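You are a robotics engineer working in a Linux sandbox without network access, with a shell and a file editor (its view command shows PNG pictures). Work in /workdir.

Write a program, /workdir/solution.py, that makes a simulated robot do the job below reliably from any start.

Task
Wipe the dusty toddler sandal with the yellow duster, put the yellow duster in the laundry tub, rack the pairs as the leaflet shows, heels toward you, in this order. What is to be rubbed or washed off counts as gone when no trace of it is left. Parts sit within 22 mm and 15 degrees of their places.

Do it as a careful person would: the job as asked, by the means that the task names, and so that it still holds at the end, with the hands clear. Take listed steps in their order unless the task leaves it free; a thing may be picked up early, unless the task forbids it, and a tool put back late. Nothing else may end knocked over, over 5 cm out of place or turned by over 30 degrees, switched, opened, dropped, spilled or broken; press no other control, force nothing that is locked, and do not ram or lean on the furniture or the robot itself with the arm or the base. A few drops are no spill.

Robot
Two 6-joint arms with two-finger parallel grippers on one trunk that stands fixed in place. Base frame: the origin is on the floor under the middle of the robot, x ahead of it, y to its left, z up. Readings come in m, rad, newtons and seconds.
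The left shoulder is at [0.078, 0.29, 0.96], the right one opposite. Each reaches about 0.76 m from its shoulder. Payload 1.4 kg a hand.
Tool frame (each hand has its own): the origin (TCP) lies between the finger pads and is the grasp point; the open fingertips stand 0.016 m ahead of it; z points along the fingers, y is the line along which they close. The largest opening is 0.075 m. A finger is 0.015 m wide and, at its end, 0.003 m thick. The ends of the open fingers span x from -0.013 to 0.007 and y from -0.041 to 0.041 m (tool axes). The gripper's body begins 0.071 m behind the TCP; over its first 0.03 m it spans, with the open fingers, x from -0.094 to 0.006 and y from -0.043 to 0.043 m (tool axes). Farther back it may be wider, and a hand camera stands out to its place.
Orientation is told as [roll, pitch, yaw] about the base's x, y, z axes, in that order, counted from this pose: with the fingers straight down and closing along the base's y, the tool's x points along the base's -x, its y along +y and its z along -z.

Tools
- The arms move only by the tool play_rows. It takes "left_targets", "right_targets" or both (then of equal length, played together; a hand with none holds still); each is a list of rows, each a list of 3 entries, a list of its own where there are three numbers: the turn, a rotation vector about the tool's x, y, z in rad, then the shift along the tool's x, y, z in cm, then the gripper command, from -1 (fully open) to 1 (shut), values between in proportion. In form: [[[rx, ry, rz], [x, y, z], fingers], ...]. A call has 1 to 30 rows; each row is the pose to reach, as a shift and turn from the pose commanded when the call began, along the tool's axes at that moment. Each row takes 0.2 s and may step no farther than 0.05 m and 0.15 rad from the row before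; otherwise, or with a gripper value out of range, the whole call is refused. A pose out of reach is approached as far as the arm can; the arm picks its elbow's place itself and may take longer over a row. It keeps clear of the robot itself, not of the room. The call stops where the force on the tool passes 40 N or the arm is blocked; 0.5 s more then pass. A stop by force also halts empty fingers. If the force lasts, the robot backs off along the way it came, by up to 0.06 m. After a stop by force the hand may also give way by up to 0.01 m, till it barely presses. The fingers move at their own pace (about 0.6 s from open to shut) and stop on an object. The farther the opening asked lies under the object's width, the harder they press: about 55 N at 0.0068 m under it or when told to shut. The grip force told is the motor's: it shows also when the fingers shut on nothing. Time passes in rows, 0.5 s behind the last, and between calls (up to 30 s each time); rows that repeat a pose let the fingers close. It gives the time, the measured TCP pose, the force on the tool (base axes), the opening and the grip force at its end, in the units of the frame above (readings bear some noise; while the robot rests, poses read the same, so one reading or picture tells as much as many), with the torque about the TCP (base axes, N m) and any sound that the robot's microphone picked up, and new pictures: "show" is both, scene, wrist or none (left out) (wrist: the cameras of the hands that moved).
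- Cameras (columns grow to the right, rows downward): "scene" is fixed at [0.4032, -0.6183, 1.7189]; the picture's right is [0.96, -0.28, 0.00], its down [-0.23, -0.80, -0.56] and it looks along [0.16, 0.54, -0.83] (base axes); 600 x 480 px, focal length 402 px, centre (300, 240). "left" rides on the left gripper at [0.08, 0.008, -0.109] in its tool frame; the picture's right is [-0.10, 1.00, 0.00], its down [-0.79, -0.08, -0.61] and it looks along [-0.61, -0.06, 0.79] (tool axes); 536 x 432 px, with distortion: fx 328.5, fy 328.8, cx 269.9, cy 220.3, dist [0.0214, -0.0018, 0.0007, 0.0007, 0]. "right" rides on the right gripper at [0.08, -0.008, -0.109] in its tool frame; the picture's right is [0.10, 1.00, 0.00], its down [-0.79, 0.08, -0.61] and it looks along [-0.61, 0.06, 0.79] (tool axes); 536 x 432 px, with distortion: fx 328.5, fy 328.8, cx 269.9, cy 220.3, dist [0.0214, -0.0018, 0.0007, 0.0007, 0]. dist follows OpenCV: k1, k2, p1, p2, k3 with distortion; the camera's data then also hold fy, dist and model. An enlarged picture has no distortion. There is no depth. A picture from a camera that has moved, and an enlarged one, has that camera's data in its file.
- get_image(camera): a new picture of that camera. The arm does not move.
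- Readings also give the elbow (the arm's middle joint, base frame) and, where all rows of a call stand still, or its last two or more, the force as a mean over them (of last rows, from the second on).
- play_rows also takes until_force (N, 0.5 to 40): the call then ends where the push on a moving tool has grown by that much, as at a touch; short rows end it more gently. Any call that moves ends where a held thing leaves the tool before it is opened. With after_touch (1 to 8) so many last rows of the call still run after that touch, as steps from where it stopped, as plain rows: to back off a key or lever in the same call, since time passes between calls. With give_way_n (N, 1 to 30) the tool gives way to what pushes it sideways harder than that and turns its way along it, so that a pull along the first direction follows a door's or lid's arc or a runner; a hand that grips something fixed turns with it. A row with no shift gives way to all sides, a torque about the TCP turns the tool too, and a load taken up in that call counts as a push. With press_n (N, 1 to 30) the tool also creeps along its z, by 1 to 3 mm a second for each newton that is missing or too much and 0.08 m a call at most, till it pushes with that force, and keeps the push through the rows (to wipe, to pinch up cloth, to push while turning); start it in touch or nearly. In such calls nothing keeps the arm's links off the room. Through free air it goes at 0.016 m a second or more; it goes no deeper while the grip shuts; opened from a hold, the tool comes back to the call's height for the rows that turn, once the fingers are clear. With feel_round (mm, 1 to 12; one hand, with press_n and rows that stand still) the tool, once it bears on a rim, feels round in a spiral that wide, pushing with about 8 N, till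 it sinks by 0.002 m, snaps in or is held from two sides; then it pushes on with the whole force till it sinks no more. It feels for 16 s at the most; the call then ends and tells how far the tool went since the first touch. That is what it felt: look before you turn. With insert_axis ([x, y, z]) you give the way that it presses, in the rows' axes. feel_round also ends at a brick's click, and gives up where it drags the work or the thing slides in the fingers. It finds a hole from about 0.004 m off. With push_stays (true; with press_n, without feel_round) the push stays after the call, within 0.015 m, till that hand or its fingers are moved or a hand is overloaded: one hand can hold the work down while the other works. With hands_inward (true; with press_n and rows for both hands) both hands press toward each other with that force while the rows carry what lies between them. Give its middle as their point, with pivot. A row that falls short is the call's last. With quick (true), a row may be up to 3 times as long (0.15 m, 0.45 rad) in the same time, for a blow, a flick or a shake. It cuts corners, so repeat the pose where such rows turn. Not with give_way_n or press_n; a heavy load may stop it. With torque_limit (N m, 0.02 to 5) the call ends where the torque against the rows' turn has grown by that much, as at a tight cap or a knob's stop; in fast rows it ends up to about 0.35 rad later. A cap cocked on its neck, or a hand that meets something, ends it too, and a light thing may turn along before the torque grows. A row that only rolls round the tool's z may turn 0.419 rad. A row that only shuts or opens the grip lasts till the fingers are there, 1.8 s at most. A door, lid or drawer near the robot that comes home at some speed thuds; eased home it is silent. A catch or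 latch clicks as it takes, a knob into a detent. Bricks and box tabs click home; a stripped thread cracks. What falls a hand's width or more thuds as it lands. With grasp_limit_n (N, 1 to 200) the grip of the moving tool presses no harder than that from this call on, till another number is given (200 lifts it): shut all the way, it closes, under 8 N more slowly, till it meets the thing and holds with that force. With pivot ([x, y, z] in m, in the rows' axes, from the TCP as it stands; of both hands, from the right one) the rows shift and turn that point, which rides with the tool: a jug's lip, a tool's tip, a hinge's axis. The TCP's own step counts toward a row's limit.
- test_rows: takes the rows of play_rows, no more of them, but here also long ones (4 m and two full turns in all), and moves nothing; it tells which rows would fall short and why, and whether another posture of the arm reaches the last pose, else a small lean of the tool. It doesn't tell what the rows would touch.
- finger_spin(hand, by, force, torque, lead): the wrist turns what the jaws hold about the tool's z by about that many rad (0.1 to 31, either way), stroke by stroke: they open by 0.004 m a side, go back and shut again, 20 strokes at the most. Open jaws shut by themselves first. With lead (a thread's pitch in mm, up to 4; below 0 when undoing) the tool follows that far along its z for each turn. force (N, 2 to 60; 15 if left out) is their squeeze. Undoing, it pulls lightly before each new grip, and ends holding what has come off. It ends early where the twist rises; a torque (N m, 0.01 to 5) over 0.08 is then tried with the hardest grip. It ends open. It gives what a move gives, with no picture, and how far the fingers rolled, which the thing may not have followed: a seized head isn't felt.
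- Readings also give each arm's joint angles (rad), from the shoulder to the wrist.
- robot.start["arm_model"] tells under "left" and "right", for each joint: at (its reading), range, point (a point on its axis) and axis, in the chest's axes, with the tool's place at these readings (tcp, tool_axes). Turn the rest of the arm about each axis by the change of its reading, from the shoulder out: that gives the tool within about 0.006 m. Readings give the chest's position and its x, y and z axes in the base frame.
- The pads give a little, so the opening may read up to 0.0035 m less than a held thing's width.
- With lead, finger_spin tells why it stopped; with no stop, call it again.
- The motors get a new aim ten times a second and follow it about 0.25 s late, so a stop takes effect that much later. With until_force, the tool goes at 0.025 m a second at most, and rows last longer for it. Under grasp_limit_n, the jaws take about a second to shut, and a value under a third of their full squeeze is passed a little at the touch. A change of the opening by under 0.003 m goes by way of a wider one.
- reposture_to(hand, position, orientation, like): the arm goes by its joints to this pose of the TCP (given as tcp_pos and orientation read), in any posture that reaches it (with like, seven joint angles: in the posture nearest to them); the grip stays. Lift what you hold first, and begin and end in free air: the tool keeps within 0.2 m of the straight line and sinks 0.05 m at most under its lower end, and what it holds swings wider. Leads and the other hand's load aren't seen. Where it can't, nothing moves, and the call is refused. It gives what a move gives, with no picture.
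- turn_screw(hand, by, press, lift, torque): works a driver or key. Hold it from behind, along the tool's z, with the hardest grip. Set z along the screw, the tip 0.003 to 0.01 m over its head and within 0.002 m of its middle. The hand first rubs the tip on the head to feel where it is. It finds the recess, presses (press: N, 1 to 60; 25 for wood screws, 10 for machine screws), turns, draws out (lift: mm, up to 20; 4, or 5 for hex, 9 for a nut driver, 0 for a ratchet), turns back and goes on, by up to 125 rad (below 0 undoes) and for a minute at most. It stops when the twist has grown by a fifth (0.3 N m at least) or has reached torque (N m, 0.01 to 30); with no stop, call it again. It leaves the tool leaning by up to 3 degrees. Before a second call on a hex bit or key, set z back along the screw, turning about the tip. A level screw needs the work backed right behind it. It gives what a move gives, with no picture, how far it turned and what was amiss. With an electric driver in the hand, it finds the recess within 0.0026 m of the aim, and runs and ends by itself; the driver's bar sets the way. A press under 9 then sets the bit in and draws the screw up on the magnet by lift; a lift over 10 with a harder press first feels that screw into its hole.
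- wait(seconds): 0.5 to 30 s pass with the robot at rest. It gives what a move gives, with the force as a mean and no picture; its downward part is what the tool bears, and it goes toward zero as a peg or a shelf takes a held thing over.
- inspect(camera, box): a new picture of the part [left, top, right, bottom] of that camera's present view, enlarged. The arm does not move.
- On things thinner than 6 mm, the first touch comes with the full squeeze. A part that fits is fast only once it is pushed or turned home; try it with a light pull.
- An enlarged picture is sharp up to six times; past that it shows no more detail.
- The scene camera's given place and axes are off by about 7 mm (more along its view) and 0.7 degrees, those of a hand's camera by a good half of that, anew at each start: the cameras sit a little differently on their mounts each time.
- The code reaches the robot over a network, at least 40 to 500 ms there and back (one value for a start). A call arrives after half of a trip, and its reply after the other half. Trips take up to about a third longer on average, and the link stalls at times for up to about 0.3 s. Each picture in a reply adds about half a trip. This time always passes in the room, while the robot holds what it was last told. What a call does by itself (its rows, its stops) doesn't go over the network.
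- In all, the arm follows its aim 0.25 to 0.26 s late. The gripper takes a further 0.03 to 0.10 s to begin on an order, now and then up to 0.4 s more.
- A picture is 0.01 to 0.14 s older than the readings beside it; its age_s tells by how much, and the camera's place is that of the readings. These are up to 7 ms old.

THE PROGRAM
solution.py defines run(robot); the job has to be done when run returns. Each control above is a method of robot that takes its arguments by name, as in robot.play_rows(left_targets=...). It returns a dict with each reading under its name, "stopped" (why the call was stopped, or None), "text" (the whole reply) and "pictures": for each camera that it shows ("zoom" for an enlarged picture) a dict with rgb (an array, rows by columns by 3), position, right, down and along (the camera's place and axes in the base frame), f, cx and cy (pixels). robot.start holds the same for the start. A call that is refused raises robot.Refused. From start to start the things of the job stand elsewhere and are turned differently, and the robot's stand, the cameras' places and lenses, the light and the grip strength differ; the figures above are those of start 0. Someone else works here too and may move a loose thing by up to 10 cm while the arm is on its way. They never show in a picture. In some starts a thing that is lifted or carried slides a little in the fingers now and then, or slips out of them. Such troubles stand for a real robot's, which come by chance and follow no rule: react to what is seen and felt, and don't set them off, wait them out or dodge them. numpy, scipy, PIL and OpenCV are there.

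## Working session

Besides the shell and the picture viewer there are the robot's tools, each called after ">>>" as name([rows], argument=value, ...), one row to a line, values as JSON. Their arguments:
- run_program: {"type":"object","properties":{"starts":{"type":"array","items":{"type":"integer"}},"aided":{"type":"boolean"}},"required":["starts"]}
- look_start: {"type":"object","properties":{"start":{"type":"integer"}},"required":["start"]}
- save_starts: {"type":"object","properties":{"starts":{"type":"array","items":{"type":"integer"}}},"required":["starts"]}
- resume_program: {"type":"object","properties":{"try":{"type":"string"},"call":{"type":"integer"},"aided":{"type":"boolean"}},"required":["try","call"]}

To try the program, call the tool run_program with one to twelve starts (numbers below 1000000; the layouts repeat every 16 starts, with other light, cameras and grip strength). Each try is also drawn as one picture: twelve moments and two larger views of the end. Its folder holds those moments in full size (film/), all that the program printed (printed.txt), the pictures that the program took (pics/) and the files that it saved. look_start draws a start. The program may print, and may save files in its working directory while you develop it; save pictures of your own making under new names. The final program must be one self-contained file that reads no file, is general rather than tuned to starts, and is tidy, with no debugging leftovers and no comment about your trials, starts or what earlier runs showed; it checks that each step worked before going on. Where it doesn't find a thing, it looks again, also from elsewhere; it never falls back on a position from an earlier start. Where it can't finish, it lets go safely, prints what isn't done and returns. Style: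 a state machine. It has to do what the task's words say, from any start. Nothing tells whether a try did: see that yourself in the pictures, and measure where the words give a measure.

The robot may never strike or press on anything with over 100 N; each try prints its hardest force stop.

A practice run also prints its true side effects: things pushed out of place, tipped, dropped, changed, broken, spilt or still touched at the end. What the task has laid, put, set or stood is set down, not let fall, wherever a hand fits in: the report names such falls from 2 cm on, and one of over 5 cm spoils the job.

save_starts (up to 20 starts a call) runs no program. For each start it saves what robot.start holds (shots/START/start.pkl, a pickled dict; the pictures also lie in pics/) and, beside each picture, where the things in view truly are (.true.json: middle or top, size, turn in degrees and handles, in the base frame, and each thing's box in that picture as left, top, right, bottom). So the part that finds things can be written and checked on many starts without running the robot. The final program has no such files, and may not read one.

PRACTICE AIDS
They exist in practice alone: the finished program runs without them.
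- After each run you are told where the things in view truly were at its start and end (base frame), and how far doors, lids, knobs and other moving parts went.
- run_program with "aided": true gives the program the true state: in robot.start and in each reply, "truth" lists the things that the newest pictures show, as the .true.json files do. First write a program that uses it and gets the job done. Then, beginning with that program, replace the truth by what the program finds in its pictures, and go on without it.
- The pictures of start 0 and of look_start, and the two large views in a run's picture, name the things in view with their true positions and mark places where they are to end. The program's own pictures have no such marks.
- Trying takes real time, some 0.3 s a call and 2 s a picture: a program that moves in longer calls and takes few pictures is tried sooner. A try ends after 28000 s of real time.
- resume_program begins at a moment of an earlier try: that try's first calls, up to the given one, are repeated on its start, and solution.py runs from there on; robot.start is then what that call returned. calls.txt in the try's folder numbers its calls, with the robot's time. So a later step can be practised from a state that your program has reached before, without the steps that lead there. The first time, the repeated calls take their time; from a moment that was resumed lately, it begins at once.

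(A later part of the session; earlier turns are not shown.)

View /workdir/dev/a.png

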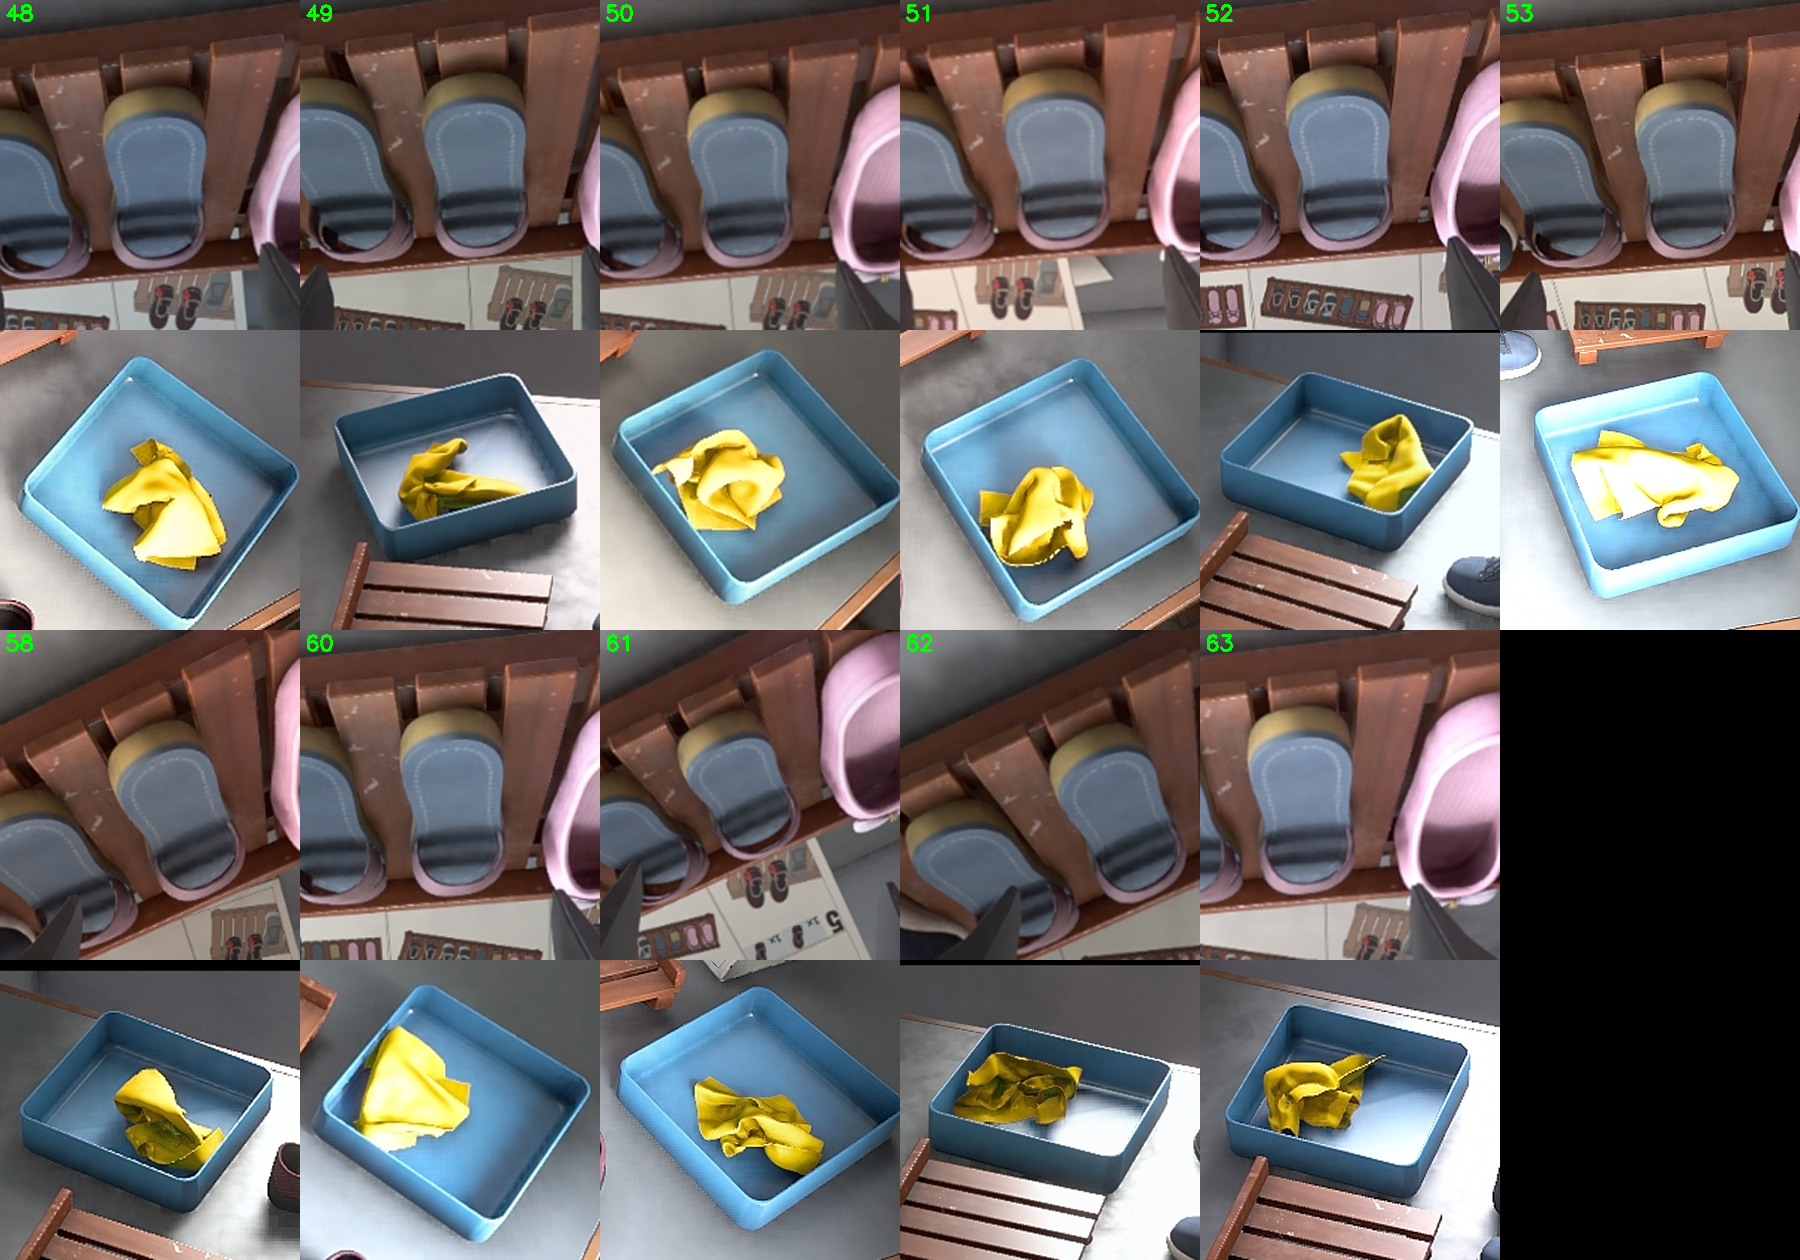

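>>> run_program(starts=[64,65,66,70,71,72,73,75,77,78], aided=true)

```text
start 64: the program ran to its end; ended at 1267 s after 581 calls; force stops 0; side effects: none; picture: runs/034_start64/film.png
truly, at the start (base frame, m): yellow duster middle [0.732, 0.449, 0.751]; dusty toddler sandal middle [0.521, 0.126, 0.763], turned -97.0 degrees; tub top [0.771, -0.413, 0.744], turned -70.0 degrees; toddler clog middle [0.52, 0.223, 0.765], turned -83.0 degrees; toddler clog middle [0.504, 0.455, 0.765], turned -33.0 degrees; toddler sandal middle [0.528, -0.106, 0.763], turned 67.0 degrees; toddler trainer middle [0.533, -0.252, 0.775], turned -93.0 degrees; toddler trainer middle [0.537, 0.326, 0.775], turned -94.0 degrees; toddler slip-on middle [0.544, -0.433, 0.767], turned 56.0 degrees; toddler slip-on middle [0.539, 0.028, 0.767], turned -101.0 degrees
truly, at the end (base frame, m): yellow duster middle [0.777, -0.415, 0.765]; dusty toddler sandal middle [0.711, 0.154, 0.803], turned -89.0 degrees; tub top [0.771, -0.413, 0.744], turned -70.0 degrees; toddler clog middle [0.714, 0.302, 0.805], turned -91.0 degrees; toddler clog middle [0.714, 0.234, 0.805], turned -89.0 degrees; toddler sandal middle [0.713, 0.083, 0.803], turned -89.0 degrees; toddler trainer middle [0.714, 0.007, 0.815], turned -91.0 degrees; toddler trainer middle [0.714, -0.059, 0.815], turned -91.0 degrees; toddler slip-on middle [0.718, -0.141, 0.807], turned -91.0 degrees; toddler slip-on middle [0.714, -0.207, 0.807], turned -90.0 degrees
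EXAMINE: the right slip-on is not where it was
Done.

start 65: the program ran to its end; ended at 1736 s after 719 calls; force stops 0; side effects: none; picture: runs/034_start65/film.png
truly, at the start (base frame, m): yellow duster middle [0.732, 0.449, 0.751]; dusty toddler sandal middle [0.529, 0.118, 0.763], turned -88.0 degrees; tub top [0.75, -0.403, 0.744], turned -61.0 degrees; toddler clog middle [0.549, 0.209, 0.765], turned -90.0 degrees; toddler clog middle [0.545, 0.459, 0.765], turned 58.0 degrees; toddler sandal middle [0.531, -0.112, 0.763], turned -94.0 degrees; toddler trainer middle [0.527, -0.207, 0.775], turned -99.0 degrees; toddler trainer middle [0.542, 0.339, 0.775], turned -99.0 degrees; toddler slip-on middle [0.467, -0.333, 0.767], turned 44.0 degrees; toddler slip-on middle [0.515, -0.019, 0.767], turned -92.0 degrees
truly, at the end (base frame, m): yellow duster middle [0.77, -0.431, 0.757]; dusty toddler sandal middle [0.714, 0.155, 0.803], turned -89.0 degrees; tub top [0.75, -0.403, 0.744], turned -61.0 degrees; toddler clog middle [0.715, 0.306, 0.805], turned -87.0 degrees; toddler clog middle [0.713, 0.234, 0.805], turned -88.0 degrees; toddler sandal middle [0.713, 0.087, 0.803], turned -91.0 degrees; toddler trainer middle [0.721, 0.005, 0.815], turned -94.0 degrees; toddler trainer middle [0.715, -0.054, 0.815], turned -85.0 degrees; toddler slip-on middle [0.718, -0.138, 0.807], turned -90.0 degrees; toddler slip-on middle [0.716, -0.203, 0.807], turned -89.0 degrees
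EXAMINE: the right clog is not where it was
EXAMINE: the right clog is not where it was
EXAMINE: the right clog is not where it was
EXAMINE: the right clog is not where it was
EXAMINE: the right clog is not where it was
EXAMINE: the right clog is not where it was
Done.

start 66: the program ran to its end; ended at 1431 s after 702 calls; force stops 0; side effects: none; picture: runs/034_start66/film.png
truly, at the start (base frame, m): yellow duster middle [0.732, 0.449, 0.751]; dusty toddler sandal middle [0.525, 0.122, 0.763], turned -79.0 degrees; tub top [0.784, -0.41, 0.744], turned -99.0 degrees; toddler clog middle [0.524, 0.219, 0.765], turned -89.0 degrees; toddler clog middle [0.528, 0.456, 0.765], turned 26.0 degrees; toddler sandal middle [0.543, -0.097, 0.763], turned -86.0 degrees; toddler trainer middle [0.533, -0.205, 0.775], turned -77.0 degrees; toddler trainer middle [0.534, 0.301, 0.775], turned -100.0 degrees; toddler slip-on middle [0.511, -0.378, 0.767], turned -68.0 degrees; toddler slip-on middle [0.522, -0.001, 0.767], turned 78.0 degrees
truly, at the end (base frame, m): yellow duster middle [0.759, -0.411, 0.764]; dusty toddler sandal middle [0.717, 0.155, 0.803], turned -88.0 degrees; tub top [0.784, -0.41, 0.744], turned -99.0 degrees; toddler clog middle [0.715, 0.302, 0.805], turned -88.0 degrees; toddler clog middle [0.714, 0.236, 0.805], turned -89.0 degrees; toddler sandal middle [0.715, 0.086, 0.803], turned -89.0 degrees; toddler trainer middle [0.714, 0.01, 0.815], turned -89.0 degrees; toddler trainer middle [0.72, -0.056, 0.815], turned -91.0 degrees; toddler slip-on middle [0.718, -0.139, 0.807], turned -90.0 degrees; toddler slip-on middle [0.718, -0.205, 0.807], turned -90.0 degrees
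TELL_FEET: the left trainer is not where it was
Done.

start 70: the program ran to its end; ended at 1301 s after 657 calls; force stops 0; side effects: none; picture: runs/034_start70/film.png
truly, at the start (base frame, m): yellow duster middle [0.732, 0.449, 0.751]; dusty toddler sandal middle [0.52, 0.111, 0.763], turned -97.0 degrees; tub top [0.786, -0.39, 0.744], turned -98.0 degrees; toddler clog middle [0.543, 0.21, 0.765], turned -78.0 degrees; toddler clog middle [0.522, 0.486, 0.765], turned -3.0 degrees; toddler sandal middle [0.538, -0.096, 0.763], turned -94.0 degrees; toddler trainer middle [0.531, -0.213, 0.775], turned -106.0 degrees; toddler trainer middle [0.536, 0.307, 0.775], turned -99.0 degrees; toddler slip-on middle [0.551, -0.392, 0.767], turned -58.0 degrees; toddler slip-on middle [0.533, -0.01, 0.767], turned -85.0 degrees
truly, at the end (base frame, m): yellow duster middle [0.749, -0.391, 0.764]; dusty toddler sandal middle [0.714, 0.156, 0.803], turned -89.0 degrees; tub top [0.786, -0.39, 0.744], turned -98.0 degrees; toddler clog middle [0.715, 0.303, 0.805], turned -88.0 degrees; toddler clog middle [0.715, 0.236, 0.805], turned -89.0 degrees; toddler sandal middle [0.715, 0.088, 0.803], turned -90.0 degrees; toddler trainer middle [0.715, 0.012, 0.815], turned -87.0 degrees; toddler trainer middle [0.716, -0.058, 0.815], turned -91.0 degrees; toddler slip-on middle [0.721, -0.137, 0.807], turned -88.0 degrees; toddler slip-on middle [0.717, -0.204, 0.807], turned -89.0 degrees
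EXAMINE: the right trainer is not where it was
EXAMINE: the right trainer is not where it was
Done.

start 71: the program ran to its end; ended at 932 s after 502 calls; force stops 0; side effects: none; picture: runs/034_start71/film.png
truly, at the start (base frame, m): yellow duster middle [0.732, 0.449, 0.751]; dusty toddler sandal middle [0.52, 0.118, 0.763], turned -101.0 degrees; tub top [0.743, -0.406, 0.744], turned -84.0 degrees; toddler clog middle [0.534, 0.208, 0.765], turned -89.0 degrees; toddler clog middle [0.55, 0.503, 0.765], turned 162.0 degrees; toddler sandal middle [0.54, -0.109, 0.763], turned -84.0 degrees; toddler trainer middle [0.534, -0.201, 0.775], turned -84.0 degrees; toddler trainer middle [0.517, 0.302, 0.775], turned -101.0 degrees; toddler slip-on middle [0.495, -0.361, 0.767], turned -7.0 degrees; toddler slip-on middle [0.517, 0.004, 0.767], turned -101.0 degrees
truly, at the end (base frame, m): yellow duster middle [0.735, -0.412, 0.761]; dusty toddler sandal middle [0.715, 0.154, 0.803], turned -89.0 degrees; tub top [0.743, -0.406, 0.744], turned -84.0 degrees; toddler clog middle [0.718, 0.301, 0.805], turned -89.0 degrees; toddler clog middle [0.717, 0.234, 0.805], turned -91.0 degrees; toddler sandal middle [0.714, 0.085, 0.803], turned -90.0 degrees; toddler trainer middle [0.714, 0.01, 0.815], turned -90.0 degrees; toddler trainer middle [0.717, -0.052, 0.815], turned -85.0 degrees; toddler slip-on middle [0.715, -0.135, 0.807], turned -89.0 degrees; toddler slip-on middle [0.713, -0.203, 0.807], turned -90.0 degrees
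Done.

start 72: the program ran to its end; ended at 1009 s after 556 calls; force stops 0; side effects: none; picture: runs/034_start72/film.png
truly, at the start (base frame, m): yellow duster middle [0.732, 0.449, 0.751]; dusty toddler sandal middle [0.535, 0.102, 0.763], turned -82.0 degrees; tub top [0.76, -0.406, 0.744], turned -79.0 degrees; toddler clog middle [0.512, 0.219, 0.765], turned -70.0 degrees; toddler clog middle [0.519, 0.503, 0.765], turned 40.0 degrees; toddler sandal middle [0.517, -0.116, 0.763], turned -88.0 degrees; toddler trainer middle [0.53, -0.243, 0.775], turned -108.0 degrees; toddler trainer middle [0.524, 0.337, 0.775], turned -106.0 degrees; toddler slip-on middle [0.541, -0.403, 0.767], turned -90.0 degrees; toddler slip-on middle [0.545, 0.019, 0.767], turned -90.0 degrees
truly, at the end (base frame, m): yellow duster middle [0.746, -0.388, 0.761]; dusty toddler sandal middle [0.716, 0.153, 0.803], turned -90.0 degrees; toddler clog middle [0.717, 0.302, 0.805], turned -89.0 degrees; toddler clog middle [0.716, 0.236, 0.805], turned -89.0 degrees; toddler sandal middle [0.715, 0.086, 0.803], turned -90.0 degrees; toddler trainer middle [0.714, 0.012, 0.815], turned -88.0 degrees; toddler trainer middle [0.715, -0.058, 0.815], turned -89.0 degrees; toddler slip-on middle [0.719, -0.137, 0.807], turned -89.0 degrees; toddler slip-on middle [0.716, -0.204, 0.807], turned -89.0 degrees
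PLACE: the right hand was stopped: stopped in row 8 (right hand): the held thing left the tool; the commanded pose is now the measured one
Done.

start 73: the program ran to its end; ended at 1296 s after 478 calls; force stops 0; side effects: none; picture: runs/034_start73/film.png
truly, at the start (base frame, m): yellow duster middle [0.732, 0.449, 0.751]; dusty toddler sandal middle [0.516, 0.097, 0.763], turned -100.0 degrees; tub top [0.752, -0.388, 0.744], turned -92.0 degrees; toddler clog middle [0.514, 0.243, 0.765], turned -91.0 degrees; toddler clog middle [0.517, 0.484, 0.765], turned 1.0 degrees; toddler sandal middle [0.537, -0.136, 0.763], turned -90.0 degrees; toddler trainer middle [0.533, -0.23, 0.775], turned -105.0 degrees; toddler trainer middle [0.53, 0.325, 0.775], turned -97.0 degrees; toddler slip-on middle [0.532, -0.393, 0.767], turned 72.0 degrees; toddler slip-on middle [0.535, -0.021, 0.767], turned -83.0 degrees
truly, at the end (base frame, m): yellow duster middle [0.736, -0.384, 0.763]; dusty toddler sandal middle [0.714, 0.154, 0.803], turned -89.0 degrees; tub top [0.752, -0.388, 0.744], turned -92.0 degrees; toddler clog middle [0.717, 0.301, 0.805], turned -89.0 degrees; toddler clog middle [0.711, 0.234, 0.805], turned -90.0 degrees; toddler sandal middle [0.718, 0.088, 0.803], turned -91.0 degrees; toddler trainer middle [0.713, 0.011, 0.815], turned -88.0 degrees; toddler trainer middle [0.619, 0.07, 0.793], turned 177.0 degrees; toddler slip-on middle [0.532, -0.393, 0.767], turned 72.0 degrees; toddler slip-on middle [0.535, -0.021, 0.767], turned -83.0 degrees
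EXAMINE: the right trainer is not where it was
EXAMINE: the right trainer is not where it was
EXAMINE: the right trainer is not where it was
EXAMINE: the right trainer is not where it was
EXAMINE: the right trainer is not where it was
EXAMINE: the right trainer is not where it was
EXAMINE: the right trainer is not where it was
EXAMINE: the right trainer is not where it was
Not done: the right trainer is not at its place; the left slip-on is not at its place; the right slip-on is not at its place

start 75: the program ran to its end; ended at 515 s after 190 calls; force stops 0; side effects: none; picture: runs/034_start75/film.png
truly, at the start (base frame, m): yellow duster middle [0.632, 0.349, 0.751]; dusty toddler sandal middle [0.441, -0.016, 0.763], turned -94.0 degrees; tub top [0.756, -0.49, 0.744], turned -59.0 degrees; toddler clog middle [0.432, 0.125, 0.765], turned -71.0 degrees; toddler clog middle [0.447, 0.363, 0.765], turned -86.0 degrees; toddler sandal middle [0.394, -0.229, 0.763], turned 21.0 degrees; toddler trainer middle [0.483, -0.528, 0.775], turned -121.0 degrees; toddler trainer middle [0.421, 0.227, 0.775], turned 89.0 degrees; toddler slip-on middle [0.464, -0.416, 0.767], turned -92.0 degrees; toddler slip-on middle [0.423, -0.103, 0.767], turned 88.0 degrees; toddler shoe rack middle [0.621, -0.05, 0.771], turned -90.0 degrees
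truly, at the end (base frame, m): yellow duster middle [0.77, -0.474, 0.754]; dusty toddler sandal middle [0.799, -0.488, 0.767], turned 83.0 degrees; tub top [0.756, -0.49, 0.744], turned -59.0 degrees; toddler clog middle [0.432, 0.125, 0.765], turned -71.0 degrees; toddler sandal middle [0.394, -0.229, 0.763], turned 21.0 degrees; toddler trainer middle [0.483, -0.528, 0.775], turned -121.0 degrees; toddler trainer middle [0.421, 0.227, 0.775], turned 89.0 degrees; toddler slip-on middle [0.464, -0.416, 0.767], turned -92.0 degrees; toddler slip-on middle [0.423, -0.103, 0.767], turned 88.0 degrees
EXAMINE: the left sandal is not where it was
not to be found: left sandal
Not done: the sandal is not wiped clean; the duster is not in the tub; the left clog is not at its place; the right clog is not at its place; the left sandal is not at its place; the right sandal is not at its place; the left trainer is not at its place; the right trainer is not at its place; the left slip-on is not at its place; the right slip-on is not at its place

start 77: the program ran to its end; ended at 1270 s after 518 calls; force stops 0; side effects: none; picture: runs/034_start77/film.png
truly, at the start (base frame, m): yellow duster middle [0.682, 0.399, 0.751]; dusty toddler sandal middle [0.488, 0.085, 0.763], turned -91.0 degrees; tub top [0.761, -0.43, 0.744], turned -75.0 degrees; toddler clog middle [0.491, 0.17, 0.765], turned -91.0 degrees; toddler clog middle [0.56, 0.486, 0.765], turned -9.0 degrees; toddler sandal middle [0.487, -0.14, 0.763], turned -84.0 degrees; toddler trainer middle [0.48, -0.297, 0.775], turned -61.0 degrees; toddler trainer middle [0.486, 0.255, 0.775], turned -90.0 degrees; toddler slip-on middle [0.553, -0.48, 0.767], turned 143.0 degrees;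 toddler slip-on middle [0.473, -0.038, 0.767], turned 67.0 degrees
truly, at the end (base frame, m): yellow duster middle [0.738, -0.41, 0.758]; dusty toddler sandal middle [0.66, 0.106, 0.803], turned -89.0 degrees; toddler clog middle [0.664, 0.255, 0.805], turned -89.0 degrees; toddler clog middle [0.663, 0.185, 0.805], turned -89.0 degrees; toddler sandal middle [0.665, 0.034, 0.803], turned -89.0 degrees; toddler trainer middle [0.665, -0.039, 0.815], turned -88.0 degrees; toddler trainer middle [0.48, 0.238, 0.775], turned -64.0 degrees; toddler slip-on middle [0.553, -0.48, 0.767], turned 143.0 degrees; toddler slip-on middle [0.473, -0.038, 0.767], turned 67.0 degrees
EXAMINE: the right trainer is not where it was
EXAMINE: the right trainer is not where it was
EXAMINE: the right trainer is not where it was
EXAMINE: the right trainer is not where it was
EXAMINE: the right trainer is not where it was
EXAMINE: the right trainer is not where it was
EXAMINE: the right trainer is not where it was
EXAMINE: the right trainer is not where it was
Not done: the right trainer is not at its place; the left slip-on is not at its place; the right slip-on is not at its place

start 78: the program ran to its end; ended at 1669 s after 572 calls; force stops 0; side effects: none; picture: runs/034_start78/film.png
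truly, at the start (base frame, m): yellow duster middle [0.682, 0.399, 0.751]; dusty toddler sandal middle [0.472, 0.073, 0.763], turned -84.0 degrees; tub top [0.673, -0.444, 0.744], turned -95.0 degrees; toddler clog middle [0.469, 0.179, 0.765], turned -75.0 degrees; toddler clog middle [0.541, 0.473, 0.765], turned -63.0 degrees; toddler sandal middle [0.487, -0.162, 0.763], turned -88.0 degrees; toddler trainer middle [0.455, -0.293, 0.775], turned -100.0 degrees; toddler trainer middle [0.492, 0.295, 0.775], turned -109.0 degrees; toddler slip-on middle [0.482, -0.424, 0.767], turned -138.0 degrees; toddler slip-on middle [0.481, -0.071, 0.767], turned 90.0 degrees
truly, at the end (base frame, m): yellow duster middle [0.699, -0.442, 0.765]; dusty toddler sandal middle [0.663, 0.105, 0.803], turned -91.0 degrees; tub top [0.673, -0.444, 0.744], turned -95.0 degrees; toddler clog middle [0.667, 0.251, 0.805], turned -90.0 degrees; toddler clog middle [0.663, 0.189, 0.805], turned -89.0 degrees; toddler sandal middle [0.663, 0.038, 0.803], turned -90.0 degrees; toddler trainer middle [0.666, -0.04, 0.815], turned -88.0 degrees; toddler trainer middle [0.666, 0.157, 0.835], turned -101.0 degrees; toddler slip-on middle [0.482, -0.424, 0.767], turned -138.0 degrees; toddler slip-on middle [0.486, 0.102, 0.767], turned -129.0 degrees
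EXAMINE: the right sandal is not where it was
EXAMINE: the right trainer is not where it was
EXAMINE: the right trainer is not where it was
EXAMINE: the right trainer is not where it was
EXAMINE: the right trainer is not where it was
EXAMINE: the right trainer is not where it was
EXAMINE: the right trainer is not where it was
EXAMINE: the right trainer is not where it was
EXAMINE: the right trainer is not where it was
Not done: the right trainer is not at its place; the left slip-on is not at its place; the right slip-on is not at its place
```

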